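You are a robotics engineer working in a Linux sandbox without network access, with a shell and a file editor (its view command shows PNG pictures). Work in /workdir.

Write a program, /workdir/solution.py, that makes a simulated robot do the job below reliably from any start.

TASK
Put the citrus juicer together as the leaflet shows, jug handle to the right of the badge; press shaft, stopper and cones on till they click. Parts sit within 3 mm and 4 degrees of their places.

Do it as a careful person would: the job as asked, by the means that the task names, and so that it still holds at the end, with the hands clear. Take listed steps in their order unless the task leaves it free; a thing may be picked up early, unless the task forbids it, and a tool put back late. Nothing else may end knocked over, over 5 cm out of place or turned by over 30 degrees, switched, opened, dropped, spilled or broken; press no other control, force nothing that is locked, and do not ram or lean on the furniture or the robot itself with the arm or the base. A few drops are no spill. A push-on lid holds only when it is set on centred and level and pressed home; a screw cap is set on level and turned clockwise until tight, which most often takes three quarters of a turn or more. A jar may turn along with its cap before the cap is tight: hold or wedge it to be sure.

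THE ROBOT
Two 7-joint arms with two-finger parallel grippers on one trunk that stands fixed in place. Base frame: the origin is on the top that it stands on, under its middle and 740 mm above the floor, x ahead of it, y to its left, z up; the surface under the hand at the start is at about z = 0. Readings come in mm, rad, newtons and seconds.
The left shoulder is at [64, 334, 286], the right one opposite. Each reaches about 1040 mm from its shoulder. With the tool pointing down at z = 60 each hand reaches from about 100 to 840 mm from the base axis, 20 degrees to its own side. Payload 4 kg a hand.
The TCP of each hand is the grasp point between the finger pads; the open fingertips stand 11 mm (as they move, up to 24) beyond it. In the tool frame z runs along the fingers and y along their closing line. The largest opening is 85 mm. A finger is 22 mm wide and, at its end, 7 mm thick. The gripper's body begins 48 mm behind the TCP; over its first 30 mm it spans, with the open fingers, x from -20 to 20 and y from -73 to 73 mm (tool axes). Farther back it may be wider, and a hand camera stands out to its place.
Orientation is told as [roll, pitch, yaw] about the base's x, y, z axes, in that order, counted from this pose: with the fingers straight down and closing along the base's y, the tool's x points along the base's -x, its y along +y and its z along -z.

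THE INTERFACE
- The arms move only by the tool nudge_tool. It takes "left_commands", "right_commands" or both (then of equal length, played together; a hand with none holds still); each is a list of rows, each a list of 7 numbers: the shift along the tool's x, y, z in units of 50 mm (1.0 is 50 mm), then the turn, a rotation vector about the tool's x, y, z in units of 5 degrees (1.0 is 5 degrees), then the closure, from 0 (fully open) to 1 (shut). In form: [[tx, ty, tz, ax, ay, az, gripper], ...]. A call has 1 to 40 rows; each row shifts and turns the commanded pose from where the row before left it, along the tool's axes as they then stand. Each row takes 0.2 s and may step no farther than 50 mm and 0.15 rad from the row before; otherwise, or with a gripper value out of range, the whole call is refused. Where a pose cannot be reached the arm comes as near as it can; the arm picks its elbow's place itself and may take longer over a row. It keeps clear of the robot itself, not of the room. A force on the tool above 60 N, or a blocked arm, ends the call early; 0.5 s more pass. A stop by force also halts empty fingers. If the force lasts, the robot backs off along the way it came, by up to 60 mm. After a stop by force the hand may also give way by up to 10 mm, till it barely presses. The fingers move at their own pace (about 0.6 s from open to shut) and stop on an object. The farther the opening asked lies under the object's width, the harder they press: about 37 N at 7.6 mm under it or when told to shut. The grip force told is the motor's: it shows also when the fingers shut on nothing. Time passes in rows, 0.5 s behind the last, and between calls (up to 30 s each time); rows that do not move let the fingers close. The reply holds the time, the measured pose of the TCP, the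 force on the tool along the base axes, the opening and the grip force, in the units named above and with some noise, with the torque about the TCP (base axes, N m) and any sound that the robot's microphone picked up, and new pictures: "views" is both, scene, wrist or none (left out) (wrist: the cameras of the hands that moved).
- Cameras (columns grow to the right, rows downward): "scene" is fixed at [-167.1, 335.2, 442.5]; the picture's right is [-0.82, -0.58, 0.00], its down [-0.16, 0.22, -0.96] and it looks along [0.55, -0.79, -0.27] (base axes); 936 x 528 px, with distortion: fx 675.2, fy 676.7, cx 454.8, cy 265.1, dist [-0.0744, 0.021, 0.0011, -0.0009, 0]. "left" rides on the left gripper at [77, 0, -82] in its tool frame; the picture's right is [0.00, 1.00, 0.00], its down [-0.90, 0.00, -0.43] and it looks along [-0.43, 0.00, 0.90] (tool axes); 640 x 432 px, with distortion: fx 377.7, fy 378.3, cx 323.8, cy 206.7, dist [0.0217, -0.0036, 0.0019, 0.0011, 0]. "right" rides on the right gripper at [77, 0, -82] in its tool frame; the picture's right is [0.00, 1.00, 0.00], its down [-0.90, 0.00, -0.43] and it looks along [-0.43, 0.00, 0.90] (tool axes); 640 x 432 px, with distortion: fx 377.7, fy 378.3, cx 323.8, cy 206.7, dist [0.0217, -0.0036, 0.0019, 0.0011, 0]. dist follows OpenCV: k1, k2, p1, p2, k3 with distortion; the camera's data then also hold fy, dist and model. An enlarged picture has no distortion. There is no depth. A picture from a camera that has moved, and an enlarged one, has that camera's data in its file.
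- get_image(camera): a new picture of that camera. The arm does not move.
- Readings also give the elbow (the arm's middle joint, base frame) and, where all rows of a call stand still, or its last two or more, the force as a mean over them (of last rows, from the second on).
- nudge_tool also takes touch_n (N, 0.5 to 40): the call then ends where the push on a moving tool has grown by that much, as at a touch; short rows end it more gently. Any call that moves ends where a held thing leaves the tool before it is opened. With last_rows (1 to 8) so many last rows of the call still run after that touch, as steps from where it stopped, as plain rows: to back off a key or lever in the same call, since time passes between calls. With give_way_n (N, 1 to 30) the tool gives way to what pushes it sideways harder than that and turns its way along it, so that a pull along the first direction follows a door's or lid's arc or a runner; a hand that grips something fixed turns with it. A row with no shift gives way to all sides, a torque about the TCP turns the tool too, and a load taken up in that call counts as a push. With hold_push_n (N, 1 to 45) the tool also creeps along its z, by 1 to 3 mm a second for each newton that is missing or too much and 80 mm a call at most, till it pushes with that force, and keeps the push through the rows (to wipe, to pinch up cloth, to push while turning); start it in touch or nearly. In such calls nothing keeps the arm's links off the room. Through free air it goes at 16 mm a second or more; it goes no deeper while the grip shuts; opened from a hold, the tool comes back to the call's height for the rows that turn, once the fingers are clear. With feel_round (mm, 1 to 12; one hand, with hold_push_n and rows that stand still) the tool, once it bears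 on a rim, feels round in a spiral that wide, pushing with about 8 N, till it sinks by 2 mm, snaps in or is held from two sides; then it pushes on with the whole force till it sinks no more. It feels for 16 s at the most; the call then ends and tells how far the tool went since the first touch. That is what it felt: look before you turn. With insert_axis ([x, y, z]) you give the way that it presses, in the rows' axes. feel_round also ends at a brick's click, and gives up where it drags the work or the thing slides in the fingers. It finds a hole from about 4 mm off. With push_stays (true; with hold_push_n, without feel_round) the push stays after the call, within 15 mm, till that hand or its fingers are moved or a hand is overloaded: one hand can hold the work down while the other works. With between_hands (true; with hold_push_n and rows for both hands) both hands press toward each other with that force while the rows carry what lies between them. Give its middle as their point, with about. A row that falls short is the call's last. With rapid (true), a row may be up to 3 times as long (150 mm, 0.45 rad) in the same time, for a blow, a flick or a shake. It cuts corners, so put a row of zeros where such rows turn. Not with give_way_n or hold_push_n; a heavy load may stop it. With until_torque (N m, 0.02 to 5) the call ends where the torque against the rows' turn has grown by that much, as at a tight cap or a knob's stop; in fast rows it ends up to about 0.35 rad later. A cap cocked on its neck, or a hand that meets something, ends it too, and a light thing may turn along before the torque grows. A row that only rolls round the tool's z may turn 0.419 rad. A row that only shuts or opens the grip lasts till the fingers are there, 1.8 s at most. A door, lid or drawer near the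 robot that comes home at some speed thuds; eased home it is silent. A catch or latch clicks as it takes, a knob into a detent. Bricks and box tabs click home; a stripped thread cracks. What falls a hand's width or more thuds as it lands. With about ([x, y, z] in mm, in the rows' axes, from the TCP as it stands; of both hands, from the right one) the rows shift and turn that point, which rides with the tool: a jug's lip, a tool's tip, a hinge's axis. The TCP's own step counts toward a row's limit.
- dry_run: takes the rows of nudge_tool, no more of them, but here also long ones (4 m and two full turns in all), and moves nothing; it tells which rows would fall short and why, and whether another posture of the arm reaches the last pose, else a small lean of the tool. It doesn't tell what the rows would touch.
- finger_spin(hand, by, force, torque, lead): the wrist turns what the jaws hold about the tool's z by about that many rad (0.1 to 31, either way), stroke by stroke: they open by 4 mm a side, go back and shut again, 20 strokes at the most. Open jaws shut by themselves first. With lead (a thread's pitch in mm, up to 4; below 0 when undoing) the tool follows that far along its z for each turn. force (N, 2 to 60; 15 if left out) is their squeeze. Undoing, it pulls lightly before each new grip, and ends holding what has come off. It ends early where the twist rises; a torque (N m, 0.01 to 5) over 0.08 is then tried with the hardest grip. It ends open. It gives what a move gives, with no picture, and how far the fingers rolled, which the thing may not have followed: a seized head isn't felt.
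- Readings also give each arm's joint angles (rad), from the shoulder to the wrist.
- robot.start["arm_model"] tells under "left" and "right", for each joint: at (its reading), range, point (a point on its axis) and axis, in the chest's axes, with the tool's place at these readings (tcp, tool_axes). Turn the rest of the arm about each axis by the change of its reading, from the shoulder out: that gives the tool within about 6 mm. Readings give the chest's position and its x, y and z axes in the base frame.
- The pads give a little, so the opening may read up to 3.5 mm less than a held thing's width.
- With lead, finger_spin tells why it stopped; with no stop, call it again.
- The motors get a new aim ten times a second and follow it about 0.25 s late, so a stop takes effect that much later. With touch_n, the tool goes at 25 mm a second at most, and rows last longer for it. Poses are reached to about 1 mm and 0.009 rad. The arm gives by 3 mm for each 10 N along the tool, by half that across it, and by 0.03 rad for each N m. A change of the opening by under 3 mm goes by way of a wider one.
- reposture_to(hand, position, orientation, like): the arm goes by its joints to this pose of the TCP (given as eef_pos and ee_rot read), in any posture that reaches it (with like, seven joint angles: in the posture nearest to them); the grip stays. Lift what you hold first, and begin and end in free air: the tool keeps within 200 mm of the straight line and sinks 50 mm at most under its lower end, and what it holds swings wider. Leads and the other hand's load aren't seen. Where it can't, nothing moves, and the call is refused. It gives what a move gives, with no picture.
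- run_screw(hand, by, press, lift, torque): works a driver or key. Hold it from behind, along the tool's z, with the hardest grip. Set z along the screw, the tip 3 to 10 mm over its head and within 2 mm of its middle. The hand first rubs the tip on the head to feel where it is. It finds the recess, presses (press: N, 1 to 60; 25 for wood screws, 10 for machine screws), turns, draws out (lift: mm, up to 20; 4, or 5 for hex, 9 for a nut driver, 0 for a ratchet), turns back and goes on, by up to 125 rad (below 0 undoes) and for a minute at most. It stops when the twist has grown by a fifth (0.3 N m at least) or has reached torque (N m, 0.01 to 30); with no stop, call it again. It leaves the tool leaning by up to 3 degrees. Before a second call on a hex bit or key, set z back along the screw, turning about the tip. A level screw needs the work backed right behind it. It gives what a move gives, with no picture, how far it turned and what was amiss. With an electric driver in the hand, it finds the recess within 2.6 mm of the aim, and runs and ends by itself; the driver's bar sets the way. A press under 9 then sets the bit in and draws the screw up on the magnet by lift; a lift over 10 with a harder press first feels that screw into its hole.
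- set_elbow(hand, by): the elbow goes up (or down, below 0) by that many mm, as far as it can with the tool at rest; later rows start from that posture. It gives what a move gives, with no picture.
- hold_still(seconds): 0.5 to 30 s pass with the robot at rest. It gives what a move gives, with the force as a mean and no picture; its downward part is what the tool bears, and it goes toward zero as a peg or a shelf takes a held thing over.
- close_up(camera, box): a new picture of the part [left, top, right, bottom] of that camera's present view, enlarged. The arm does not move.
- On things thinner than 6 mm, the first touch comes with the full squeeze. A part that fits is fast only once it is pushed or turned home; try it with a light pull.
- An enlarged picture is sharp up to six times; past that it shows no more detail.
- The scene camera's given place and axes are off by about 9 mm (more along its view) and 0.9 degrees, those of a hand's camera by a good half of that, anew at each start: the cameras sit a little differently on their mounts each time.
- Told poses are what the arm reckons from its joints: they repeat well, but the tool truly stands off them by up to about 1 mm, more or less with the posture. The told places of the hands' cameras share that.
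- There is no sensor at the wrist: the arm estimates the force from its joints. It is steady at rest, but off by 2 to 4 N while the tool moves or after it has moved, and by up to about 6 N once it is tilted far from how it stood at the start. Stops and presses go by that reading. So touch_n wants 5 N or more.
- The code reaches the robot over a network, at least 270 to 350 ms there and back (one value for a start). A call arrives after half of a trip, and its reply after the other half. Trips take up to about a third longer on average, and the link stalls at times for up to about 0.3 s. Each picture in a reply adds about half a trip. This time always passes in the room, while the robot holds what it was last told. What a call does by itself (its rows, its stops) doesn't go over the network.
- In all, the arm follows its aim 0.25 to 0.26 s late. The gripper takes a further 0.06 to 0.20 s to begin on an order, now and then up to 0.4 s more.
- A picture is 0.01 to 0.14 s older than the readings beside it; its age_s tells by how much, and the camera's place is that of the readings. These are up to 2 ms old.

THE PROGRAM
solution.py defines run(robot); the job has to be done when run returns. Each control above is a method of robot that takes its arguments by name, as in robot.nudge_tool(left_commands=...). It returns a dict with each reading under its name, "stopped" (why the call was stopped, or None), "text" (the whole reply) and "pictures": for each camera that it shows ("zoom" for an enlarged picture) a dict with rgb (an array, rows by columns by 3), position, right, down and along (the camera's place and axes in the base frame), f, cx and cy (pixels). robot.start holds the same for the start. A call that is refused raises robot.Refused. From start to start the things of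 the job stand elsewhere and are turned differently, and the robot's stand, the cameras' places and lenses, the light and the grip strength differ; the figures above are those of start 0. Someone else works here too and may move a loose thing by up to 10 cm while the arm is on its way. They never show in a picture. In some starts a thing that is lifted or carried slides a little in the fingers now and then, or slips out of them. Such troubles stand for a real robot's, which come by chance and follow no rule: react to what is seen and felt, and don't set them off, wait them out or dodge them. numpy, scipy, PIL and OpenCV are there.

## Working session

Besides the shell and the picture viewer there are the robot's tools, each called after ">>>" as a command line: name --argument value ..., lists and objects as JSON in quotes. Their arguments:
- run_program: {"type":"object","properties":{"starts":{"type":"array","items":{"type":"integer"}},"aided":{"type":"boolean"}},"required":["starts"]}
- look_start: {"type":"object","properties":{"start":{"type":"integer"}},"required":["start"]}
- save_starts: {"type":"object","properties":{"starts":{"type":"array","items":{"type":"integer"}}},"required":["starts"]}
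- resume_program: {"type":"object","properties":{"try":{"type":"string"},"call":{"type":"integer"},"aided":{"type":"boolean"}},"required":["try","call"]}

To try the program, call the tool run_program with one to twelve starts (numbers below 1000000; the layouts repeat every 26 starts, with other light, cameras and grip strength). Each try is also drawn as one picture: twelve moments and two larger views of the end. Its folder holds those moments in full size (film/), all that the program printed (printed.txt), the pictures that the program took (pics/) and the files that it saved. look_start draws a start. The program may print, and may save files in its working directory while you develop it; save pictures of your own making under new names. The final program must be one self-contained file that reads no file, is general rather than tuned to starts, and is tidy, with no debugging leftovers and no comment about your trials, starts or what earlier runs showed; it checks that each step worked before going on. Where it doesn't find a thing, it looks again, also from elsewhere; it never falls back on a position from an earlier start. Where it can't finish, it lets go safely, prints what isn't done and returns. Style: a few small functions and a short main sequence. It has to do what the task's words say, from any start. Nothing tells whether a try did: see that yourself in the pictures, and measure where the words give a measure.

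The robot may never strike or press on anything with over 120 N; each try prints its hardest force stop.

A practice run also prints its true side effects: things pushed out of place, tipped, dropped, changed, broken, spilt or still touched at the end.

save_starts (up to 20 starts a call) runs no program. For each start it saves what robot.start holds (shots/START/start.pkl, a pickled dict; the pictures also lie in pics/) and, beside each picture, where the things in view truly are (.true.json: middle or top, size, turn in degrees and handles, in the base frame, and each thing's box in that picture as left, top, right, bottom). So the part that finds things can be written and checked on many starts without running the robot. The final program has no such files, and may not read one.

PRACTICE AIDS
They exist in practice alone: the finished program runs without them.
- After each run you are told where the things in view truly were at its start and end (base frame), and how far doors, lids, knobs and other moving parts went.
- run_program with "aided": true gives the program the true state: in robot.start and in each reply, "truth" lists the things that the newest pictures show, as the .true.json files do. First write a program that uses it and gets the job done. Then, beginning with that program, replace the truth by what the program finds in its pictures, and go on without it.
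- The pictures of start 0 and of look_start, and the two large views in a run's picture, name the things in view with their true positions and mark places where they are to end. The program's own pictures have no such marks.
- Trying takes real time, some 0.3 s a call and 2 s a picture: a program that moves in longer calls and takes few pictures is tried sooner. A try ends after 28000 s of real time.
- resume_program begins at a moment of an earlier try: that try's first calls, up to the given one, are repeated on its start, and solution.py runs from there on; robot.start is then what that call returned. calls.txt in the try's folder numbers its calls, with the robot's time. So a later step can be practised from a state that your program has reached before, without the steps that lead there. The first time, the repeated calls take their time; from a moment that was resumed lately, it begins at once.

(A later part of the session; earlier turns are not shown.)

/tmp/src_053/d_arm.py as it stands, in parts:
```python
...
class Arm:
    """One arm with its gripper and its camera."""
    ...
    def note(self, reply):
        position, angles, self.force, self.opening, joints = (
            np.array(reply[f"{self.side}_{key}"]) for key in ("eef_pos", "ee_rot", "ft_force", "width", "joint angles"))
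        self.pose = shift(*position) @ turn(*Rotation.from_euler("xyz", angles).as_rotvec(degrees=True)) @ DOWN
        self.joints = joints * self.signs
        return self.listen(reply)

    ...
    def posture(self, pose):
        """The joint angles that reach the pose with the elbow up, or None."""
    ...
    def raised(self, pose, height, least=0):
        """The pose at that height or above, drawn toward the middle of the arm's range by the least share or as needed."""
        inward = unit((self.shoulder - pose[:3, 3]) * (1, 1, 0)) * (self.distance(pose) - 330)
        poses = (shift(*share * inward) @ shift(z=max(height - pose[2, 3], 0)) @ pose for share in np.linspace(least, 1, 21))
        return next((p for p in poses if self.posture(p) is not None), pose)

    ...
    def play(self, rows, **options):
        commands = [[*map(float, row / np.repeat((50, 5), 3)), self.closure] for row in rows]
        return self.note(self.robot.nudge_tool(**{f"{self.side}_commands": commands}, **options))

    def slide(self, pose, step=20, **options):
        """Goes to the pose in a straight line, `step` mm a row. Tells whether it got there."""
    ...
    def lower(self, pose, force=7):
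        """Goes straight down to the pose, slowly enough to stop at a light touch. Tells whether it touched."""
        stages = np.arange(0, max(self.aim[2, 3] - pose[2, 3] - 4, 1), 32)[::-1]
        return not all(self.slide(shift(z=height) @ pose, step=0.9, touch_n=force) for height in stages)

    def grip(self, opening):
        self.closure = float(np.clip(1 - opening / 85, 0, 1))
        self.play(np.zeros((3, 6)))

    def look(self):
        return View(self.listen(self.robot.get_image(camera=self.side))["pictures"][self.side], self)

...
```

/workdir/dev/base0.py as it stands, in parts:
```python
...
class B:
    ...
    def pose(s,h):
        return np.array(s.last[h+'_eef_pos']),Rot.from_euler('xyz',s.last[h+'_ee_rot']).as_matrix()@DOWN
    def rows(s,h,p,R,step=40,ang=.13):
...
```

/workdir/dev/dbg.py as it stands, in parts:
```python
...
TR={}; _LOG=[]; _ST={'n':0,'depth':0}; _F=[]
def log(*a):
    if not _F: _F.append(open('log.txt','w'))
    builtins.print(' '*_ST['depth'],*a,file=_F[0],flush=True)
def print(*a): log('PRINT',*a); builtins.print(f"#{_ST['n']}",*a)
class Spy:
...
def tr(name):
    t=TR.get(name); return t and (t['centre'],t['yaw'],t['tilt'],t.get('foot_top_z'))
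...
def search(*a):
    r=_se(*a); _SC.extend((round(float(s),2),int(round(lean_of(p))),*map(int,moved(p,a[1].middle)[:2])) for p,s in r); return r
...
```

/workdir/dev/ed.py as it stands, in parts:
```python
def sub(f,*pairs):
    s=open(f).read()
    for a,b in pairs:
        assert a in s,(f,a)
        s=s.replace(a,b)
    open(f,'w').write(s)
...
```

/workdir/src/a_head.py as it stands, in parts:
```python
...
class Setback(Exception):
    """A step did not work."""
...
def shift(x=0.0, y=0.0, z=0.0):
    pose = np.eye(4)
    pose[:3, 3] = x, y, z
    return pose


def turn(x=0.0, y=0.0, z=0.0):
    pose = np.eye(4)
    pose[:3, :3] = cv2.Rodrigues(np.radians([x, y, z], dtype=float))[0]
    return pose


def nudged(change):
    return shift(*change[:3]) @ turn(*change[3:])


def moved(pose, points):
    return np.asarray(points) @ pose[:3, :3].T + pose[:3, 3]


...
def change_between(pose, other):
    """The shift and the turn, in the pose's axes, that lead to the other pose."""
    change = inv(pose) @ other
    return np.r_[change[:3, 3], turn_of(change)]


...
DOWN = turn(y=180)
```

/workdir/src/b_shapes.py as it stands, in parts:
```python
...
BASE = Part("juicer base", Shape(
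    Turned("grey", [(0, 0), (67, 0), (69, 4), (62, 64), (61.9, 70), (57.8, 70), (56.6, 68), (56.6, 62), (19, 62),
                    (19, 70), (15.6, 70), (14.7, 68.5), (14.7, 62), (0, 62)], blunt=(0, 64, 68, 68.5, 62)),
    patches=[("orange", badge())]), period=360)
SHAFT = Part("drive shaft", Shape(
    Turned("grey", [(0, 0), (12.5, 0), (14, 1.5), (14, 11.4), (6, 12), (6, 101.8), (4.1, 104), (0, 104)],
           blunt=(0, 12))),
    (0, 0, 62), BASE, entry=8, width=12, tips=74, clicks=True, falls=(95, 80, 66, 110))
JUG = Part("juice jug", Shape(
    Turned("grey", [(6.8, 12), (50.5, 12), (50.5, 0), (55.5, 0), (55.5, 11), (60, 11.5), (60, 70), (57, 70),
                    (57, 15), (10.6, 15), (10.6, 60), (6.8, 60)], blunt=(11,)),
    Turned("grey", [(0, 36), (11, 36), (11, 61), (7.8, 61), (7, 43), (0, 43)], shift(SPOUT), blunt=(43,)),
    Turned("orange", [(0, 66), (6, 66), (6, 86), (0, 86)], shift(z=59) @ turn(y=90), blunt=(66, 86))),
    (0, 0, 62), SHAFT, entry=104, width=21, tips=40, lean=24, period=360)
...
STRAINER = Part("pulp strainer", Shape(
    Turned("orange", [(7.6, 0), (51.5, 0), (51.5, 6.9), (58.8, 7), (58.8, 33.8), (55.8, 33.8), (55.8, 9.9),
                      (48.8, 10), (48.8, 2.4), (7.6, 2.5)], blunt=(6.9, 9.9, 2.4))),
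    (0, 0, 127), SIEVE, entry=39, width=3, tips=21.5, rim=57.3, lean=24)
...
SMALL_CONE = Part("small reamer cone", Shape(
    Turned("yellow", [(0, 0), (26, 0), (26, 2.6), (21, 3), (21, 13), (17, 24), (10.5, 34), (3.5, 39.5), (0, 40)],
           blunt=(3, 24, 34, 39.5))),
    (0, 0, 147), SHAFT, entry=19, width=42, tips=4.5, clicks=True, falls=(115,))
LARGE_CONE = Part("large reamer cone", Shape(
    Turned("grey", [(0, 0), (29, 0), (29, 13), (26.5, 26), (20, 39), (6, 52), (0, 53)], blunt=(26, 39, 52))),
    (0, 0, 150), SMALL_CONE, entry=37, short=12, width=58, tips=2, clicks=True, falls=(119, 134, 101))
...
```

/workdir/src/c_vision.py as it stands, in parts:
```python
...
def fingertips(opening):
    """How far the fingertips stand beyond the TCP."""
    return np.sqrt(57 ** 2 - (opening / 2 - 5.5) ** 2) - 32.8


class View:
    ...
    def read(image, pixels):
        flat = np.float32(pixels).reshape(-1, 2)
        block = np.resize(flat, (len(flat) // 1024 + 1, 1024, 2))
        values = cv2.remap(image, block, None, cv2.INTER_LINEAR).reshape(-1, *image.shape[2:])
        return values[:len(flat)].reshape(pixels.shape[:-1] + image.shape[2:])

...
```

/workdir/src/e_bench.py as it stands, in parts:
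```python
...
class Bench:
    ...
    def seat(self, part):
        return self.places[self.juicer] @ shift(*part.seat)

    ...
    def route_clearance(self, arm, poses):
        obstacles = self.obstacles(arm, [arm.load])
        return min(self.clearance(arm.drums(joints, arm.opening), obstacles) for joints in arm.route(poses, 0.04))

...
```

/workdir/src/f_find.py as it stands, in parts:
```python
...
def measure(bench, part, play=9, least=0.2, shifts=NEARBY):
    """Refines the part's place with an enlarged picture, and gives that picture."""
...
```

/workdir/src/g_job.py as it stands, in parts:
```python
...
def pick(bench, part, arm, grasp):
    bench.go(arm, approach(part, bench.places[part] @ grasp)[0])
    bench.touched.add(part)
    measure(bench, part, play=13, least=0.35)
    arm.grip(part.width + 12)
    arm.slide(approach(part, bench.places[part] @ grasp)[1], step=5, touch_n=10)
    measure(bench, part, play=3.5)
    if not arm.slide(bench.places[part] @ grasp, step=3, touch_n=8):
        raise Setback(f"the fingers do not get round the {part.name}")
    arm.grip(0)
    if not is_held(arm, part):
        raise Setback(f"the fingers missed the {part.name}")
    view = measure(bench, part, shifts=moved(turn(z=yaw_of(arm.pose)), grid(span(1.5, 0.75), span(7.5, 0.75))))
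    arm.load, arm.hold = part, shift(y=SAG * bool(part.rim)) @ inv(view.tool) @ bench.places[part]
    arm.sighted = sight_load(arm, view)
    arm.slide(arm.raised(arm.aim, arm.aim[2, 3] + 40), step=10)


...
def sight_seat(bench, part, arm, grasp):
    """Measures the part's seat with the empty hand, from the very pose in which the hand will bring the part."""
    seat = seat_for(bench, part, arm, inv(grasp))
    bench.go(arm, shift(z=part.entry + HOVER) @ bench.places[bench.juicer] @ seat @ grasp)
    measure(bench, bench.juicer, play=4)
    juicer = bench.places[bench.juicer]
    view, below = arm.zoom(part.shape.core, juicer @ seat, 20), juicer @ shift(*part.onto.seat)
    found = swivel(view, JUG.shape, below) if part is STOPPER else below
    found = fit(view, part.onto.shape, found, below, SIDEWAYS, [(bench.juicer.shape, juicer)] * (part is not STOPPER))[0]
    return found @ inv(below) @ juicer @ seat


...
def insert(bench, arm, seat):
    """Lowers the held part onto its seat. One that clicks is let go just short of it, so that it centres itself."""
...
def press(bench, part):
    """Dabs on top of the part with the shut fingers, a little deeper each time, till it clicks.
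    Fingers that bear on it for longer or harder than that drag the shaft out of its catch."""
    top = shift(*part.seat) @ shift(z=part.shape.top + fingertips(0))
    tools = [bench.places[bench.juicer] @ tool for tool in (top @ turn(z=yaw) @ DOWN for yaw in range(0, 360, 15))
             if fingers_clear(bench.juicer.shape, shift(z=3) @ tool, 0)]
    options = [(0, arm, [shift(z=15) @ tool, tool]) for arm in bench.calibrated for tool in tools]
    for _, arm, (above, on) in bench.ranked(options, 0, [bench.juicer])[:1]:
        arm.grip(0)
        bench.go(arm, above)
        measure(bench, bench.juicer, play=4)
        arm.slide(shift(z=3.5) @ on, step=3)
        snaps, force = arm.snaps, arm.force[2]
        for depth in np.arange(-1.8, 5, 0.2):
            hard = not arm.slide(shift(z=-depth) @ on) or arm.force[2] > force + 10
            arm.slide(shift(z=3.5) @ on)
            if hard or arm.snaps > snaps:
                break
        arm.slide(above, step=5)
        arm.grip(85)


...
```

```bash
cd /workdir && python - <<'E'
import sys; sys.path.insert(0,'dev')
from ed import *
sub('src/g_job.py',('measure(bench, part, play=3.5)','measure(bench, part, play=3.5, least=0)'),('measure(bench, part, shifts=moved','measure(bench, part, least=0, shifts=moved'),
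('''    arm.slide(arm.raised(arm.aim, arm.aim[2, 3] + 40), step=10)
''','''    lift(bench, arm)


def lift(bench, arm):
    """Lifts the load straight up; or, where something hangs over a leaning hand, back the way the hand came."""
    def room(pose):
        halfway = arm.aim @ nudged(change_between(arm.aim, pose) / 2)
        return min(bench.route_clearance(arm, [halfway, pose, arm.raised(pose, 300)]), 12)

    poses = [arm.raised(arm.aim, arm.aim[2, 3] + 40)] + [arm.aim @ shift(z=-back) for back in (70, 140)]
    arm.slide(max((pose for pose in poses if arm.posture(pose) is not None), key=room, default=poses[0]), step=10)
'''))
E
cat dev/mk.sh; cat > /tmp/x2.py <<'E'
def run(robot):
    r=Spy(robot); arm=Arm(r,'right')
    def st(tag): builtins.print(tag,arm.pose[:3,3],arm.force,arm.opening,arm.snaps,arm.pops)
    on=shift(268.1,-689.1,211)@turn(z=100.3)@DOWN
    arm.grip(0); arm.slide(shift(z=4)@on)
    for d in (1,2,4,6,8,10,13):
        arm.slide(shift(z=-d)@on); st(f'press {d}')
    arm.slide(shift(z=20)@on); st('up')
    for name,p in (('rim',(0,57.3,161)),('handle',(76,0,127))):
        q=moved(shift(268.3,-688.8)@turn(z=-95),p); on2=shift(*q)@shift(z=24)@turn(z=100.3-15+90*(name=='handle'))@DOWN
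        arm.slide(shift(z=240-on2[2,3])@on2); arm.lower(shift(z=-3)@on2); st(name)
        for d in range(3): arm.slide(shift(z=-2)@arm.aim); st(name)
        arm.slide(shift(z=240-on2[2,3])@on2)
    arm.slide(shift(z=30)@on); arm.grip(56)
    g=shift(268.2,-688.9,147+4.5+fingertips(42))@turn(z=100.3)@DOWN
    arm.slide(g,step=5); arm.grip(0); st('grip')
    for d in range(1,9):
        arm.slide(shift(z=2*d)@g); arm.look(); st(f'pull {d}'); builtins.print([tr(p.name)[0][2] for p in (SHAFT,JUG,STRAINER,SMALL_CONE)])
        if arm.pops: break
    arm.lower(g); st('down')
    for d in range(4): arm.slide(shift(z=-2)@arm.aim); st('push')
    arm.grip(56); st('open')
E
cat dev/dbg.py /tmp/x2.py > /tmp/x.py; dev/mk.sh /tmp/x.py
```

```text
#!/bin/bash
# builds solution.py from src + the given development files
cd /workdir; cat src/[a-y]_*.py "$@" > solution.py; python -m py_compile solution.py
```

>>> resume_program --try "055_start83" --call 294 --aided true

```text
start 83: the program ran to its end; ended at 717 s after 53 calls; force stops 0; side effects: none; picture: runs/056_start83/film.png
truly, at the start (base frame, mm): juicer base middle [268.0, -689.0, 35.0], turned -95.0 degrees; juice jug middle [154.0, -948.0, 35.0], turned 109.0 degrees; fine juice sieve middle [297.0, -517.0, 14.0], turned -96.0 degrees; pulp strainer middle [466.0, -409.0, 17.0], turned -133.0 degrees; pulp wiper middle [493.0, -684.0, 8.0], turned -87.0 degrees; dust cover middle [399.0, -911.0, 37.0], turned -117.0 degrees; drive shaft middle [409.0, -608.0, 52.0], turned 169.0 degrees; spout stopper middle [387.0, -790.0, 11.0], turned 156.0 degrees; small reamer cone middle [209.0, -394.0, 20.0], turned 116.0 degrees; large reamer cone middle [301.0, -1166.0, 27.0], turned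 -69.0 degrees; pasta press leaflet middle [629.0, 70.0, 133.0], turned -90.0 degrees; three-armed plate middle [427.0, -115.0, 9.0], turned -90.0 degrees; wooden leg middle [300.0, -60.0, 30.0], turned -90.0 degrees; wooden leg middle [300.0, -120.0, 30.0], turned -90.0 degrees; wooden leg middle [300.0, -180.0, 30.0], turned -90.0 degrees; pasta press base middle [320.0, 70.0, 48.0], turned -90.0 degrees
truly, at the end (base frame, mm): juicer base middle [268.0, -689.0, 35.0], turned -95.0 degrees; juice jug middle [267.0, -695.0, 97.0], turned -96.0 degrees; fine juice sieve middle [268.0, -688.0, 133.0], turned -27.0 degrees; pulp strainer middle [268.0, -688.0, 144.0], turned 163.0 degrees; pulp wiper middle [268.0, -689.0, 138.0], turned -95.0 degrees; dust cover middle [399.0, -911.0, 37.0], turned -117.0 degrees; drive shaft middle [268.0, -689.0, 115.0], turned 165.0 degrees; spout stopper middle [275.0, -612.0, 127.0], turned 148.0 degrees; small reamer cone middle [268.0, -689.0, 168.0], turned 82.0 degrees; large reamer cone middle [301.0, -1166.0, 27.0], turned -69.0 degrees; juicer leaflet middle [632.0, -746.0, 133.0], turned -90.0 degrees; press spindle middle [325.0, -265.0, 31.0], turned -90.0 degrees
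press 1 [ 268.3 -689.2  210.9] [-3.2 -2.6  0.7] 0.0 0 0
press 2 [ 268.6 -689.6  210.8] [-3.1 -2.3  3.3] 0.0 0 0
press 4 [ 268.9 -689.5  210.6] [-2.9 -1.5  6.3] 0.0 0 0
press 6 [ 269.4 -689.9  210.5] [-3.9 -0.8  9.8] 0.0 0 0
press 8 [ 269.  -690.4  210.5] [-2.8  0.2 15.7] 0.0 0 0
press 10 [ 269.5 -690.4  210.5] [-2.9  0.6 15.7] 0.0 0 0
press 13 [ 269.5 -691.3  210.3] [-3.7  1.3 21.9] 0.0 0 0
up [ 267.5 -687.2  219.5] [-2.   0.3  0. ] 0.0 0 0
rim [ 324.7 -693.3  185.5] [-0.9  1.3  2.9] 0.0 0 0
rim [ 324.8 -693.4  185.4] [-1.4  2.2  5.8] 0.0 0 0
rim [ 325.3 -693.6  185.2] [-0.9  2.8  9.2] 0.0 0 0
rim [ 326.1 -694.4  185.1] [-2.5  2.8 12.6] 0.0 0 0
handle [ 261.2 -764.3  152. ] [-3.3  0.5  2.7] 0.0 0 0
handle [ 261.3 -764.5  151.9] [-4.   1.3  5.2] 0.0 0 0
handle [ 261.3 -765.2  151.6] [-3.5  0.9  7.3] 0.0 0 0
handle [ 261.3 -765.6  151.5] [-3.9  0.3  9.9] 0.0 0 0
grip [ 267.7 -689.   173.6] [-1.2  1.2 -0.8] 41.2 0 0
pull 1 [ 267.7 -689.   175.4] [-1.1 -0.4 -0.6] 41.2 0 0
[116.0, 97.0, 144.0, 169.0]
pull 2 [ 267.5 -688.8  176.4] [-0.7 -0.3 -2.1] 41.2 0 0
[117.0, 98.0, 145.0, 170.0]
pull 3 [ 267.5 -688.9  178.8] [-1.4  0.4 -3.3] 41.2 0 0
[119.0, 100.0, 147.0, 172.0]
pull 4 [ 267.5 -688.7  180.6] [-1.4  1.4 -3.2] 41.2 0 0
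[121.0, 102.0, 149.0, 174.0]
pull 5 [ 267.4 -688.8  182.9] [-1.6 -0.9 -3.4] 41.2 0 0
[123.0, 104.0, 151.0, 176.0]
pull 6 [ 267.2 -688.5  184.6] [-2.4  1.2 -2.9] 41.2 0 0
[125.0, 106.0, 153.0, 178.0]
pull 7 [ 267.1 -688.6  187. ] [-2.8  0.8 -2.9] 41.2 0 0
[127.0, 108.0, 155.0, 180.0]
pull 8 [ 267.2 -688.6  188.5] [-3.2  0.2 -4.2] 41.2 0 0
[129.0, 110.0, 157.0, 182.0]
down [ 267.5 -689.3  174.9] [-3.2  0.8  2.8] 41.2 0 0
push [ 267.5 -688.4  173.8] [-3.5  0.7  4.7] 41.2 0 0
push [ 267.7 -688.8  173.6] [-3.2  0.7  8.3] 41.2 0 0
push [ 268.2 -689.6  173.5] [-3.3  1.6 11.2] 41.2 0 0
push [ 268.5 -690.   173.4] [-3.7  2.1 15.5] 41.2 0 0
open [ 268.1 -689.2  175.4] [-1.8  0.1 -1.2] 55.9 0 0
```

```bash
cd /workdir && cat > /tmp/x2.py <<'E'
def run(robot):
    r=Spy(robot); arm=Arm(r,'right')
    def st(tag): arm.look(); builtins.print(tag,arm.pose[:3,3],arm.force,arm.opening,arm.snaps,arm.pops,[tr(p.name) and tr(p.name)[0][2] for p in (SHAFT,JUG,SMALL_CONE,LARGE_CONE)],tr('juicer base')[0][:2])
    arm.look(); part=LARGE_CONE if TR.get(LARGE_CONE.name) and TR[LARGE_CONE.name]['centre'][2]>100 else SMALL_CONE
    g=shift(268.2,-688.9,part.seat[2]+part.tips+fingertips(part.width))@turn(z=100.3)@DOWN
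    arm.slide(shift(z=80)@g); arm.grip(part.width+12)
    arm.slide(g,step=5); arm.grip(0); st('grip')
    for d in range(1,8):
        arm.slide(g@shift(z=12)@turn(x=d)@shift(z=-12)); st(f'tilt {d}')
        if arm.pops: break
    arm.slide(g); st('back')
    for d in (3,8): arm.slide(shift(z=d)@g); st('pull')
E
cat dev/dbg.py /tmp/x2.py > /tmp/x.py; dev/mk.sh /tmp/x.py
```

```text
(no output)
```

>>> resume_program --try "055_start83" --call 294 --aided true

```text
start 83: the program ran to its end; ended at 643 s after 28 calls; force stops 0; side effects: cj small is still touched; picture: runs/057_start83/film.png
truly, at the start (base frame, mm): juicer base middle [268.0, -689.0, 35.0], turned -95.0 degrees; juice jug middle [154.0, -948.0, 35.0], turned 109.0 degrees; fine juice sieve middle [297.0, -517.0, 14.0], turned -96.0 degrees; pulp strainer middle [466.0, -409.0, 17.0], turned -133.0 degrees; pulp wiper middle [493.0, -684.0, 8.0], turned -87.0 degrees; dust cover middle [399.0, -911.0, 37.0], turned -117.0 degrees; drive shaft middle [409.0, -608.0, 52.0], turned 169.0 degrees; spout stopper middle [387.0, -790.0, 11.0], turned 156.0 degrees; small reamer cone middle [209.0, -394.0, 20.0], turned 116.0 degrees; large reamer cone middle [301.0, -1166.0, 27.0], turned -69.0 degrees; pasta press leaflet middle [629.0, 70.0, 133.0], turned -90.0 degrees; three-armed plate middle [427.0, -115.0, 9.0], turned -90.0 degrees; wooden leg middle [300.0, -60.0, 30.0], turned -90.0 degrees; wooden leg middle [300.0, -120.0, 30.0], turned -90.0 degrees; wooden leg middle [300.0, -180.0, 30.0], turned -90.0 degrees; pasta press base middle [320.0, 70.0, 48.0], turned -90.0 degrees
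truly, at the end (base frame, mm): juicer base middle [268.0, -689.0, 35.0], turned -95.0 degrees; juice jug middle [266.0, -695.0, 102.0], turned -96.0 degrees; fine juice sieve middle [268.0, -688.0, 137.0], turned -27.0 degrees; pulp strainer middle [267.0, -688.0, 149.0], turned 163.0 degrees; pulp wiper middle [267.0, -688.0, 143.0], turned -94.0 degrees; dust cover middle [399.0, -911.0, 37.0], turned -117.0 degrees; drive shaft middle [266.0, -689.0, 121.0], turned 166.0 degrees; spout stopper middle [274.0, -612.0, 131.0], turned 149.0 degrees; small reamer cone middle [268.0, -688.0, 174.0], turned 84.0 degrees; large reamer cone middle [301.0, -1166.0, 27.0], turned -69.0 degrees; juicer leaflet middle [632.0, -746.0, 133.0], turned -90.0 degrees; press spindle middle [325.0, -265.0, 31.0], turned -90.0 degrees
grip [ 267.9 -688.7  173.2] [-1.8  0.4  0.9] 41.2 0 0 [114.0, 97.0, 167.0, 27.0] [268.0, -689.0]
tilt 1 [ 267.6 -688.9  173.3] [-1.7 -0.1  0.5] 41.2 0 0 [114.0, 97.0, 167.0, 27.0] [268.0, -689.0]
tilt 2 [ 266.7 -688.8  173.6] [-4.6  0.9  2. ] 41.2 0 0 [114.0, 97.0, 167.0, 27.0] [268.0, -689.0]
tilt 3 [ 266.  -689.6  173.3] [-6.9 -0.7  0.9] 41.2 0 0 [114.0, 97.0, 167.0, 27.0] [268.0, -689.0]
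tilt 4 [ 265.6 -689.9  173.5] [-7.9 -1.1  1.1] 41.2 0 0 [114.0, 97.0, 167.0, 27.0] [268.0, -689.0]
tilt 5 [ 264.7 -690.1  174. ] [-7.8 -1.7  1. ] 40.7 0 0 [115.0, 97.0, 167.0, 27.0] [268.0, -689.0]
tilt 6 [ 263.6 -689.8  174.1] [-8.5 -1.9  0.6] 40.7 0 0 [115.0, 97.0, 167.0, 27.0] [268.0, -689.0]
tilt 7 [ 263.3 -690.3  174.4] [-7.7 -1.3  2.7] 41.2 0 0 [115.0, 97.0, 167.0, 27.0] [268.0, -689.0]
back [ 269.9 -688.8  174.6] [0.2 0.9 2.3] 40.7 0 0 [115.0, 97.0, 168.0, 27.0] [268.0, -689.0]
pull [ 268.9 -688.1  175.3] [ 1.2  1.1 -1.8] 40.7 0 0 [116.0, 97.0, 169.0, 27.0] [268.0, -689.0]
pull [ 267.8 -688.7  180.5] [-2.4  0.3 -2.9] 40.7 0 0 [121.0, 102.0, 174.0, 27.0] [268.0, -689.0]
```

>>> resume_program --try "055_start83" --call 538 --aided true

```text
start 83: the program ran to its end; ended at 951 s after 28 calls; force stops 0; side effects: cj large is still touched; picture: runs/058_start83/film.png
truly, at the start (base frame, mm): juicer base middle [268.0, -689.0, 35.0], turned -95.0 degrees; juice jug middle [154.0, -948.0, 35.0], turned 109.0 degrees; fine juice sieve middle [297.0, -517.0, 14.0], turned -96.0 degrees; pulp strainer middle [466.0, -409.0, 17.0], turned -133.0 degrees; pulp wiper middle [493.0, -684.0, 8.0], turned -87.0 degrees; dust cover middle [399.0, -911.0, 37.0], turned -117.0 degrees; drive shaft middle [409.0, -608.0, 52.0], turned 169.0 degrees; spout stopper middle [387.0, -790.0, 11.0], turned 156.0 degrees; small reamer cone middle [209.0, -394.0, 20.0], turned 116.0 degrees; large reamer cone middle [301.0, -1166.0, 27.0], turned -69.0 degrees; pasta press leaflet middle [629.0, 70.0, 133.0], turned -90.0 degrees; three-armed plate middle [427.0, -115.0, 9.0], turned -90.0 degrees; wooden leg middle [300.0, -60.0, 30.0], turned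 -90.0 degrees; wooden leg middle [300.0, -120.0, 30.0], turned -90.0 degrees; wooden leg middle [300.0, -180.0, 30.0], turned -90.0 degrees; pasta press base middle [320.0, 70.0, 48.0], turned -90.0 degrees
truly, at the end (base frame, mm): juicer base middle [268.0, -689.0, 35.0], turned -95.0 degrees; juice jug middle [267.0, -696.0, 102.0], turned -95.0 degrees; fine juice sieve middle [268.0, -689.0, 138.0], turned -26.0 degrees; pulp strainer middle [268.0, -690.0, 149.0], turned 163.0 degrees; pulp wiper middle [268.0, -690.0, 143.0], turned -96.0 degrees; dust cover middle [399.0, -911.0, 37.0], turned -117.0 degrees; drive shaft middle [267.0, -690.0, 121.0], turned 163.0 degrees; spout stopper middle [275.0, -613.0, 132.0], turned 149.0 degrees; large reamer cone middle [268.0, -689.0, 184.0], turned -58.0 degrees; juicer leaflet middle [632.0, -746.0, 133.0], turned -90.0 degrees; press spindle middle [325.0, -265.0, 31.0], turned -90.0 degrees
grip [ 267.9 -688.7  170.8] [-2.  -0.2 -0.1] 57.3 0 0 [114.0, 97.0, 167.0, 177.0] [268.0, -689.0]
tilt 1 [ 267.4 -688.9  170.9] [-2.5 -1.6  0. ] 57.3 0 0 [114.0, 97.0, 167.0, 177.0] [268.0, -689.0]
tilt 2 [ 266.6 -688.8  171. ] [-3.9 -0.8  0. ] 57.3 0 0 [114.0, 97.0, 167.0, 177.0] [268.0, -689.0]
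tilt 3 [ 265.2 -689.   171.1] [-5.  -0.3  1.5] 57.3 0 0 [114.0, 97.0, 167.0, 177.0] [268.0, -689.0]
tilt 4 [ 264.7 -689.   171.3] [-6.6 -0.5  1.4] 57.3 0 0 [114.0, 97.0, 167.0, 177.0] [268.0, -689.0]
tilt 5 [ 263.5 -689.1  171.1] [-7.9 -1.1 -0.8] 57.3 0 0 [115.0, 97.0, 168.0, 177.0] [268.0, -689.0]
tilt 6 [ 263.  -689.3  171. ] [-8.4 -1.8 -0.2] 57.3 0 0 [115.0, 97.0, 168.0, 177.0] [268.0, -689.0]
tilt 7 [ 262.5 -689.5  171.2] [-9.6  0.7  0.8] 57.3 0 0 [115.0, 97.0, 168.0, 177.0] [268.0, -689.0]
back [ 268.7 -688.3  171.5] [-2.4  1.5  1.7] 57.3 0 0 [115.0, 97.0, 168.0, 178.0] [268.0, -689.0]
pull [ 268.3 -687.7  172.7] [-1.9  1.8 -1.9] 57.3 0 0 [116.0, 97.0, 169.0, 179.0] [268.0, -689.0]
pull [ 268.5 -689.2  177.8] [-3.   0.4 -4.3] 57.3 0 0 [121.0, 102.0, 174.0, 184.0] [268.0, -689.0]
```

```bash
cd /workdir && cat > /tmp/x2.py <<'E'
def run(robot):
    r=Spy(robot); arm=Arm(r,'right')
    def st(tag): arm.look(); builtins.print(tag,arm.pose[:3,3],arm.force,arm.pops,[tr(p.name) and tr(p.name)[0][2] for p in (BASE,SHAFT,JUG,SMALL_CONE)],tr('juicer base')[0][:2])
    arm.look(); part=SMALL_CONE
    g=shift(268.2,-688.9,part.seat[2]+part.tips+fingertips(part.width))@turn(z=100.3)@DOWN
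    arm.slide(shift(z=80)@g); arm.grip(part.width+12)
    arm.slide(g,step=5); arm.grip(0); st('grip')
    for name,h in (('tilt',g@shift(z=12)@turn(x=7)@shift(z=-12)),('side',g@shift(y=5)),('lean',g@shift(z=100)@turn(x=5)@shift(z=-100))):
        arm.slide(h,step=1); st(name)
        for d in (3,6,9,12):
            arm.slide(shift(z=d)@h); st('pull')
            if arm.pops or arm.pose[2,3]>g[2,3]+6: break
        if arm.pops: break
        arm.slide(shift(z=5)@g); arm.lower(g)
E
cat dev/dbg.py /tmp/x2.py > /tmp/x.py; dev/mk.sh /tmp/x.py
```

```text
(no output)
```

>>> resume_program --try "055_start83" --call 294 --aided true

```text
start 83: the program ran to its end; ended at 659 s after 38 calls; force stops 0; side effects: cj small is still touched; picture: runs/059_start83/film.png
truly, at the start (base frame, mm): juicer base middle [268.0, -689.0, 35.0], turned -95.0 degrees; juice jug middle [154.0, -948.0, 35.0], turned 109.0 degrees; fine juice sieve middle [297.0, -517.0, 14.0], turned -96.0 degrees; pulp strainer middle [466.0, -409.0, 17.0], turned -133.0 degrees; pulp wiper middle [493.0, -684.0, 8.0], turned -87.0 degrees; dust cover middle [399.0, -911.0, 37.0], turned -117.0 degrees; drive shaft middle [409.0, -608.0, 52.0], turned 169.0 degrees; spout stopper middle [387.0, -790.0, 11.0], turned 156.0 degrees; small reamer cone middle [209.0, -394.0, 20.0], turned 116.0 degrees; large reamer cone middle [301.0, -1166.0, 27.0], turned -69.0 degrees; pasta press leaflet middle [629.0, 70.0, 133.0], turned -90.0 degrees; three-armed plate middle [427.0, -115.0, 9.0], turned -90.0 degrees; wooden leg middle [300.0, -60.0, 30.0], turned -90.0 degrees; wooden leg middle [300.0, -120.0, 30.0], turned -90.0 degrees; wooden leg middle [300.0, -180.0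, 30.0], turned -90.0 degrees; pasta press base middle [320.0, 70.0, 48.0], turned -90.0 degrees
truly, at the end (base frame, mm): juicer base middle [268.0, -689.0, 35.0], turned -95.0 degrees; juice jug middle [266.0, -696.0, 97.0], turned -95.0 degrees; fine juice sieve middle [267.0, -689.0, 133.0], turned -26.0 degrees; pulp strainer middle [267.0, -690.0, 144.0], turned 163.0 degrees; pulp wiper middle [268.0, -689.0, 138.0], turned -95.0 degrees; dust cover middle [399.0, -911.0, 37.0], turned -117.0 degrees; drive shaft middle [268.0, -689.0, 114.0], turned 167.0 degrees; spout stopper middle [274.0, -613.0, 127.0], turned 149.0 degrees; small reamer cone middle [268.0, -689.0, 167.0], turned 84.0 degrees; large reamer cone middle [301.0, -1166.0, 27.0], turned -69.0 degrees; juicer leaflet middle [632.0, -746.0, 133.0], turned -90.0 degrees; press spindle middle [325.0, -265.0, 31.0], turned -90.0 degrees
grip [ 267.8 -688.4  173.7] [-2.   0.4  1.2] 0 [35.0, 114.0, 97.0, 167.0] [268.0, -689.0]
tilt [ 262.8 -690.2  174.2] [-7.6  0.5  2.1] 0 [35.0, 115.0, 97.0, 168.0] [268.0, -689.0]
pull [ 263.1 -690.1  175.1] [-8.7 -0.4 -2.1] 0 [35.0, 115.0, 97.0, 168.0] [268.0, -689.0]
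pull [ 262.7 -690.1  176.7] [-8.5 -1.1 -5. ] 0 [35.0, 117.0, 98.0, 170.0] [268.0, -689.0]
pull [ 267.  -688.1  181.4] [-4.   0.4 -4. ] 0 [35.0, 122.0, 103.0, 175.0] [268.0, -689.0]
side [ 266.  -689.1  175. ] [2.  1.8 0.1] 0 [35.0, 115.0, 97.0, 168.0] [268.0, -689.0]
pull [ 265.6 -689.   175.8] [ 2.5  1.7 -2.8] 0 [35.0, 116.0, 97.0, 169.0] [268.0, -689.0]
pull [ 265.  -689.4  177.6] [ 1.6  1.5 -3.9] 0 [35.0, 118.0, 99.0, 171.0] [268.0, -689.0]
pull [ 264.1 -689.7  182. ] [-0.2  0.7 -1. ] 0 [35.0, 122.0, 103.0, 175.0] [268.0, -689.0]
lean [ 260.5 -690.8  174.8] [0.6 1.6 5.1] 0 [35.0, 115.0, 98.0, 168.0] [268.0, -689.0]
pull [ 259.3 -690.4  175.5] [-1.1  1.4  0.4] 0 [35.0, 116.0, 98.0, 168.0] [268.0, -689.0]
pull [ 259.8 -690.3  178.1] [-3.2  1.6 -2.1] 0 [35.0, 118.0, 100.0, 171.0] [268.0, -689.0]
pull [ 259.6 -690.   180.8] [-4.2 -0.1 -3.7] 0 [35.0, 121.0, 102.0, 174.0] [268.0, -689.0]
```

```bash
cd /workdir && cat > dev/snaps.py <<'E'
import re,glob,sys,numpy as np
for part in ('small','large'):
    out=[]
    for f in sorted(glob.glob('/workdir/runs/'+sys.argv[1]+'/log.txt')):
        L=open(f).read().split('\n'); cur=None; rows=[]
        for l in L:
            if '> press ' in l: cur=part in l; rows=[]
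            elif l.strip().startswith('>'): cur=False
            m=re.search(r'#\d+ t\d+ nud . \[(.*?)\] \[.*?\] F \[(.*?)\]',l)
            if cur and m:
                rows.append((np.array(eval(m[1])),np.array(eval(m[2])),l))
                if len(rows)>2 and 'snap' in rows[-2][2]:
                    n=(len(rows)-2)//2; a,b,c=rows[-3:]
                    out.append(f"{f.split('/')[3][-2:]}:{n} z{rows[-4][0][2] if n>1 else 0:.1f}>{b[0][2]:.1f} l{np.linalg.norm((b[0]-a[0])[:2]):.1f} f{b[1][2]-rows[1][1][2]:.0f}"+('POP' if 'pop' in b[2]+c[2] else ''))
    print(part,' | '.join(out))
E
python dev/snaps.py '0[45][3578]*'; grep -h -B3 'heard: pop' runs/05[35]*/log.txt | grep -c '#.*pop'
```

```text
small 26:7 z211.7>211.0 l0.2 f-0 | 27:10 z211.6>210.9 l0.6 f-0 | 28:6 z212.1>211.0 l0.2 f-0 | 29:8 z211.7>210.7 l0.3 f2 | 30:7 z211.6>210.9 l0.3 f-2 | 31:9 z212.0>211.4 l0.2 f2 | 32:7 z211.9>211.2 l0.2 f-1 | 33:10 z211.9>211.0 l0.3 f0 | 34:7 z211.8>210.4 l0.3 f0 | 36:7 z211.6>210.6 l0.1 f-3 | 37:9 z211.6>210.8 l0.2 f-0 | 38:7 z211.9>211.2 l0.5 f1 | 39:7 z211.8>210.6 l0.2 f-0 | 40:10 z211.4>210.6 l0.2 f-2 | 41:8 z212.0>211.1 l0.1 f-0 | 42:9 z211.8>210.9 l0.3 f-1 | 35:8 z211.7>210.8 l0.3 f1 | 44:8 z211.7>210.9 l0.4 f0 | 45:8 z211.8>210.8 l0.4 f0 | 46:9 z211.3>210.8 l0.4 f-2 | 47:7 z211.8>210.9 l0.2 f2 | 48:9 z211.4>210.8 l0.1 f1 | 49:4 z212.0>211.3 l0.2 f0 | 50:11 z211.3>210.5 l0.6 f1 | 51:13 z211.3>210.5 l0.2 f-0 | 78:8 z211.9>211.2 l0.2 f1 | 79:8 z211.4>210.8 l0.4 f-0 | 80:8 z211.9>211.1 l0.3 f-1 | 81:8 z211.7>210.8 l0.1 f0 | 82:7 z212.2>211.3 l0.4 f2 | 83:7 z212.2>211.4 l0.9 f1POP | 84:8 z211.7>210.8 l0.5 f0 | 85:11 z211.8>210.9 l0.2 f1 | 86:8 z211.7>211.0 l0.6 f2 | 87:8 z211.6>210.7 l0.2 f-0 | 88:7 z212.0>211.1 l0.1 f-0
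large 26:4 z228.9>229.2 l0.4 f0 | 27:5 z227.8>227.2 l0.2 f-1 | 28:1 z0.0>229.3 l0.4 f-0 | 29:4 z227.8>227.3 l0.1 f-1 | 30:3 z228.2>228.1 l0.5 f0 | 31:4 z228.9>229.5 l0.6 f-1 | 32:1 z0.0>227.6 l0.1 f1 | 33:3 z228.3>227.2 l0.4 f1 | 34:5 z227.9>227.2 l0.5 f0 | 36:7 z229.1>229.6 l0.6 f-1 | 37:6 z227.8>226.7 l0.5 f0 | 38:3 z228.3>227.6 l1.0 f-1 | 39:4 z228.7>229.2 l0.1 f-0 | 40:5 z228.0>227.0 l0.2 f0 | 41:2 z228.4>227.7 l0.2 f-0 | 42:4 z227.9>227.3 l0.0 f0 | 35:4 z228.0>227.3 l0.1 f-0 | 44:4 z228.1>227.6 l0.2 f0 | 45:5 z227.8>226.7 l0.6 f2 | 46:6 z228.6>228.8 l0.2 f-0 | 47:3 z229.2>229.4 l0.9 f-4 | 48:1 z0.0>227.4 l1.0 f-1 | 49:5 z228.8>229.2 l0.5 f-0 | 50:5 z228.8>229.3 l0.4 f0 | 51:8 z227.5>226.7 l0.1 f2 | 78:3 z228.0>227.4 l0.2 f-3 | 79:4 z227.9>226.9 l0.2 f1 | 80:5 z227.9>227.3 l0.3 f0 | 81:3 z229.1>229.7 l0.6 f-3 | 82:2 z228.2>227.8 l0.2 f1 | 83:3 z228.9>229.2 l0.4 f-2 | 84:4 z228.0>227.1 l0.2 f1 | 85:1 z0.0>227.5 l0.4 f0 | 86:3 z228.8>229.4 l0.2 f-2 | 87:4 z227.7>227.2 l0.5 f0 | 88:4 z227.8>227.3 l0.3 f1
3
```

```bash
cd /workdir && cat > /tmp/x2.py <<'E'
def run(robot):
    r=Spy(robot); arm=Arm(r,'right'); arm.closure=1.
    on=shift(268.0,-688.9,187+fingertips(0))@turn(z=100.3)@DOWN
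    arm.aim=shift(z=15)@on; H=3.5
    arm.slide(shift(z=H)@on,step=3)
    for depth in np.arange(-1.8,5,.2):
        a=arm.pose[:3,3]; arm.slide(shift(z=-depth)@on); b=arm.pose[:3,3]
        if arm.snaps: arm.note(r.hold_still(seconds=1)); builtins.print('hold',arm.pose[:3,3],arm.pops)
        arm.slide(shift(z=H)@on)
        if arm.snaps: break
    builtins.print(depth,a,b,arm.pose[:3,3],arm.pops)
    for d in (0,1,2,3):
      for lat in (0,1,2):
        arm.slide(shift(z=-d)@on); z=arm.pose[:3,3]; arm.slide(shift(0,lat,-d)@on); builtins.print(d,lat,z,arm.pose[:3,3],arm.force,arm.pops); arm.slide(shift(z=H)@on)
        if arm.pops: return
E
cat dev/dbg.py /tmp/x2.py > /tmp/x.py; dev/mk.sh /tmp/x.py
```

```text
(no output)
```

>>> resume_program --try "055_start83" --call 277 --aided true

```text
start 83: the program ran to its end; ended at 619 s after 23 calls; force stops 0; side effects: none; picture: runs/060_start83/film.png
truly, at the start (base frame, mm): juicer base middle [268.0, -689.0, 35.0], turned -95.0 degrees; juice jug middle [154.0, -948.0, 35.0], turned 109.0 degrees; fine juice sieve middle [297.0, -517.0, 14.0], turned -96.0 degrees; pulp strainer middle [466.0, -409.0, 17.0], turned -133.0 degrees; pulp wiper middle [493.0, -684.0, 8.0], turned -87.0 degrees; dust cover middle [399.0, -911.0, 37.0], turned -117.0 degrees; drive shaft middle [409.0, -608.0, 52.0], turned 169.0 degrees; spout stopper middle [387.0, -790.0, 11.0], turned 156.0 degrees; small reamer cone middle [209.0, -394.0, 20.0], turned 116.0 degrees; large reamer cone middle [301.0, -1166.0, 27.0], turned -69.0 degrees; pasta press leaflet middle [629.0, 70.0, 133.0], turned -90.0 degrees; three-armed plate middle [427.0, -115.0, 9.0], turned -90.0 degrees; wooden leg middle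 [300.0, -60.0, 30.0], turned -90.0 degrees; wooden leg middle [300.0, -120.0, 30.0], turned -90.0 degrees; wooden leg middle [300.0, -180.0, 30.0], turned -90.0 degrees; pasta press base middle [320.0, 70.0, 48.0], turned -90.0 degrees
truly, at the end (base frame, mm): juicer base middle [268.0, -689.0, 35.0], turned -95.0 degrees; juice jug middle [267.0, -694.0, 97.0], turned -96.0 degrees; fine juice sieve middle [268.0, -688.0, 133.0], turned -27.0 degrees; pulp strainer middle [268.0, -688.0, 144.0], turned 163.0 degrees; pulp wiper middle [268.0, -689.0, 138.0], turned -94.0 degrees; dust cover middle [399.0, -911.0, 37.0], turned -117.0 degrees; drive shaft middle [268.0, -689.0, 114.0], turned 164.0 degrees; spout stopper middle [275.0, -612.0, 127.0], turned 149.0 degrees; small reamer cone middle [268.0, -689.0, 167.0], turned 81.0 degrees; large reamer cone middle [301.0, -1166.0, 27.0], turned -69.0 degrees; juicer leaflet middle [632.0, -746.0, 133.0], turned -90.0 degrees
hold [ 268.2 -689.6  211.5] 0
-0.40000000000000036 [ 268.1 -689.1  214.1] [ 268.2 -689.7  211.5] [ 268.1 -689.2  213.6] 0
#20 ['heard: pop'] None
0 0 [ 268.5 -689.5  211.2] [ 268.2 -689.2  211. ] [-1.4 -1.   2.2] 1
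```

>>> resume_program --try "055_start83" --call 277 --aided true

```text
start 83: the program ran to its end; ended at 620 s after 24 calls; force stops 0; side effects: none; picture: runs/061_start83/film.png
truly, at the start (base frame, mm): juicer base middle [268.0, -689.0, 35.0], turned -95.0 degrees; juice jug middle [154.0, -948.0, 35.0], turned 109.0 degrees; fine juice sieve middle [297.0, -517.0, 14.0], turned -96.0 degrees; pulp strainer middle [466.0, -409.0, 17.0], turned -133.0 degrees; pulp wiper middle [493.0, -684.0, 8.0], turned -87.0 degrees; dust cover middle [399.0, -911.0, 37.0], turned -117.0 degrees; drive shaft middle [409.0, -608.0, 52.0], turned 169.0 degrees; spout stopper middle [387.0, -790.0, 11.0], turned 156.0 degrees; small reamer cone middle [209.0, -394.0, 20.0], turned 116.0 degrees; large reamer cone middle [301.0, -1166.0, 27.0], turned -69.0 degrees; pasta press leaflet middle [629.0, 70.0, 133.0], turned -90.0 degrees; three-armed plate middle [427.0, -115.0, 9.0], turned -90.0 degrees; wooden leg middle [300.0, -60.0, 30.0], turned -90.0 degrees; wooden leg middle [300.0, -120.0, 30.0], turned -90.0 degrees; wooden leg middle [300.0, -180.0, 30.0], turned -90.0 degrees; pasta press base middle [320.0, 70.0, 48.0], turned -90.0 degrees
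truly, at the end (base frame, mm): juicer base middle [268.0, -689.0, 35.0], turned -95.0 degrees; juice jug middle [267.0, -694.0, 97.0], turned -96.0 degrees; fine juice sieve middle [268.0, -688.0, 133.0], turned -27.0 degrees; pulp strainer middle [268.0, -688.0, 144.0], turned 163.0 degrees; pulp wiper middle [268.0, -689.0, 138.0], turned -94.0 degrees; dust cover middle [399.0, -911.0, 37.0], turned -117.0 degrees; drive shaft middle [268.0, -689.0, 114.0], turned 164.0 degrees; spout stopper middle [275.0, -612.0, 127.0], turned 149.0 degrees; small reamer cone middle [268.0, -689.0, 167.0], turned 81.0 degrees; large reamer cone middle [301.0, -1166.0, 27.0], turned -69.0 degrees; juicer leaflet middle [632.0, -746.0, 133.0], turned -90.0 degrees
hold [ 267.9 -689.3  211.5] 0
-0.6000000000000003 [ 268.2 -689.4  213.4] [ 268.1 -689.6  211.5] [ 268.2 -689.   214. ] 0
0 0 [ 268.1 -689.7  211.2] [ 268.1 -689.7  211. ] [-0.7  0.8  4.3] 0
#20 ['heard: pop'] None
0 1 [ 268.2 -689.6  211.1] [ 268.9 -688.6  211.2] [-2.  -1.   3.7] 1
```

```bash
cd /workdir && cat > /tmp/x2.py <<'E'
def run(robot):
    r=Spy(robot); arm=Arm(r,'right'); arm.closure=1.
    on=shift(268.0,-688.9,187+fingertips(0))@turn(z=100.3)@DOWN
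    arm.aim=shift(z=15)@on; H=5
    arm.slide(shift(z=H)@on,step=3)
    def dab(d): arm.play(np.outer((d,-d),(0,0,1,0,0,0)))
    for depth in np.arange(-1.8,8,.2):
        dab(round(H+depth,1))
        if arm.snaps: break
    builtins.print('snap',depth,arm.pose[:3,3],arm.snaps,arm.pops)
    for k in range(60):
        dab(round(H+depth+0.2*(k//5),1))
        if arm.pops: break
    builtins.print('pop at',k,arm.pops,arm.pose[:3,3])
E
cat dev/dbg.py /tmp/x2.py > /tmp/x.py; dev/mk.sh /tmp/x.py
```

```text
(no output)
```

>>> resume_program --try "055_start83" --call 277 --aided true

```text
start 83: the program ran to its end; ended at 639 s after 37 calls; force stops 0; side effects: none; picture: runs/062_start83/film.png
truly, at the start (base frame, mm): juicer base middle [268.0, -689.0, 35.0], turned -95.0 degrees; juice jug middle [154.0, -948.0, 35.0], turned 109.0 degrees; fine juice sieve middle [297.0, -517.0, 14.0], turned -96.0 degrees; pulp strainer middle [466.0, -409.0, 17.0], turned -133.0 degrees; pulp wiper middle [493.0, -684.0, 8.0], turned -87.0 degrees; dust cover middle [399.0, -911.0, 37.0], turned -117.0 degrees; drive shaft middle [409.0, -608.0, 52.0], turned 169.0 degrees; spout stopper middle [387.0, -790.0, 11.0], turned 156.0 degrees; small reamer cone middle [209.0, -394.0, 20.0], turned 116.0 degrees; large reamer cone middle [301.0, -1166.0, 27.0], turned -69.0 degrees; pasta press leaflet middle [629.0, 70.0, 133.0], turned -90.0 degrees; three-armed plate middle [427.0, -115.0, 9.0], turned -90.0 degrees; wooden leg middle [300.0, -60.0, 30.0], turned -90.0 degrees; wooden leg middle [300.0, -120.0, 30.0], turned -90.0 degrees; wooden leg middle [300.0, -180.0, 30.0], turned -90.0 degrees; pasta press base middle [320.0, 70.0,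 48.0], turned -90.0 degrees
truly, at the end (base frame, mm): juicer base middle [268.0, -689.0, 35.0], turned -95.0 degrees; juice jug middle [267.0, -694.0, 97.0], turned -96.0 degrees; fine juice sieve middle [268.0, -688.0, 133.0], turned -27.0 degrees; pulp strainer middle [268.0, -688.0, 144.0], turned 163.0 degrees; pulp wiper middle [268.0, -689.0, 138.0], turned -94.0 degrees; dust cover middle [399.0, -911.0, 37.0], turned -117.0 degrees; drive shaft middle [268.0, -689.0, 114.0], turned 164.0 degrees; spout stopper middle [275.0, -612.0, 127.0], turned 149.0 degrees; small reamer cone middle [268.0, -689.0, 167.0], turned 81.0 degrees; large reamer cone middle [301.0, -1166.0, 27.0], turned -69.0 degrees; juicer leaflet middle [632.0, -746.0, 133.0], turned -90.0 degrees
snap -0.40000000000000036 [ 268.1 -689.   215. ] 1 0
#35 ['heard: pop'] None
pop at 25 1 [ 268.5 -689.1  215.5]
```

```bash
cd /workdir && python - <<'E'
import sys; sys.path.insert(0,'dev')
from ed import *
sub('src/g_job.py',('''        arm.slide(shift(z=3.5) @ on, step=3)
        snaps, force = arm.snaps, arm.force[2]
        for depth in np.arange(-1.8, 5, 0.2):
            hard = not arm.slide(shift(z=-depth) @ on) or arm.force[2] > force + 10
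            arm.slide(shift(z=3.5) @ on)
            if hard or arm.snaps > snaps:
                break
''','''        arm.slide(shift(z=5) @ on, step=3)
        snaps = arm.snaps
        for stroke in np.arange(3, 9, 0.2):
            if arm.snaps == snaps:
                arm.dab(stroke)
'''),('''        measure(bench, bench.juicer, play=4)
        arm.slide(shift(z=5) @ on, step=3)
        snaps = arm.snaps
''','''        measure(bench, bench.juicer, play=4)
        snaps = arm.snaps
        arm.slide(shift(z=5) @ on, step=3)
'''))
sub('src/d_arm.py',('''    def grip(self, opening):''','''    def dab(self, stroke):
        """Goes ahead by the stroke, and back at once."""
        if self.play(np.outer((stroke, -stroke), (0, 0, 1, 0, 0, 0)))["stopped"]:
            self.aim = self.pose
            raise Setback("the fingers have met something hard")

    def grip(self, opening):'''),('''position, angles, self.force, self.opening, joints = (
            np.array(reply[f"{self.side}_{key}"]) for key in ("eef_pos", "ee_rot", "ft_force", "width", "joint angles"))''','''position, angles, self.opening, joints = (
            np.array(reply[f"{self.side}_{key}"]) for key in ("eef_pos", "ee_rot", "width", "joint angles"))'''))
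E
grep -n '\.force' src/*; dev/mk.sh dev/dbg.py; python -c "import solution"
```

```text
(no output)
```

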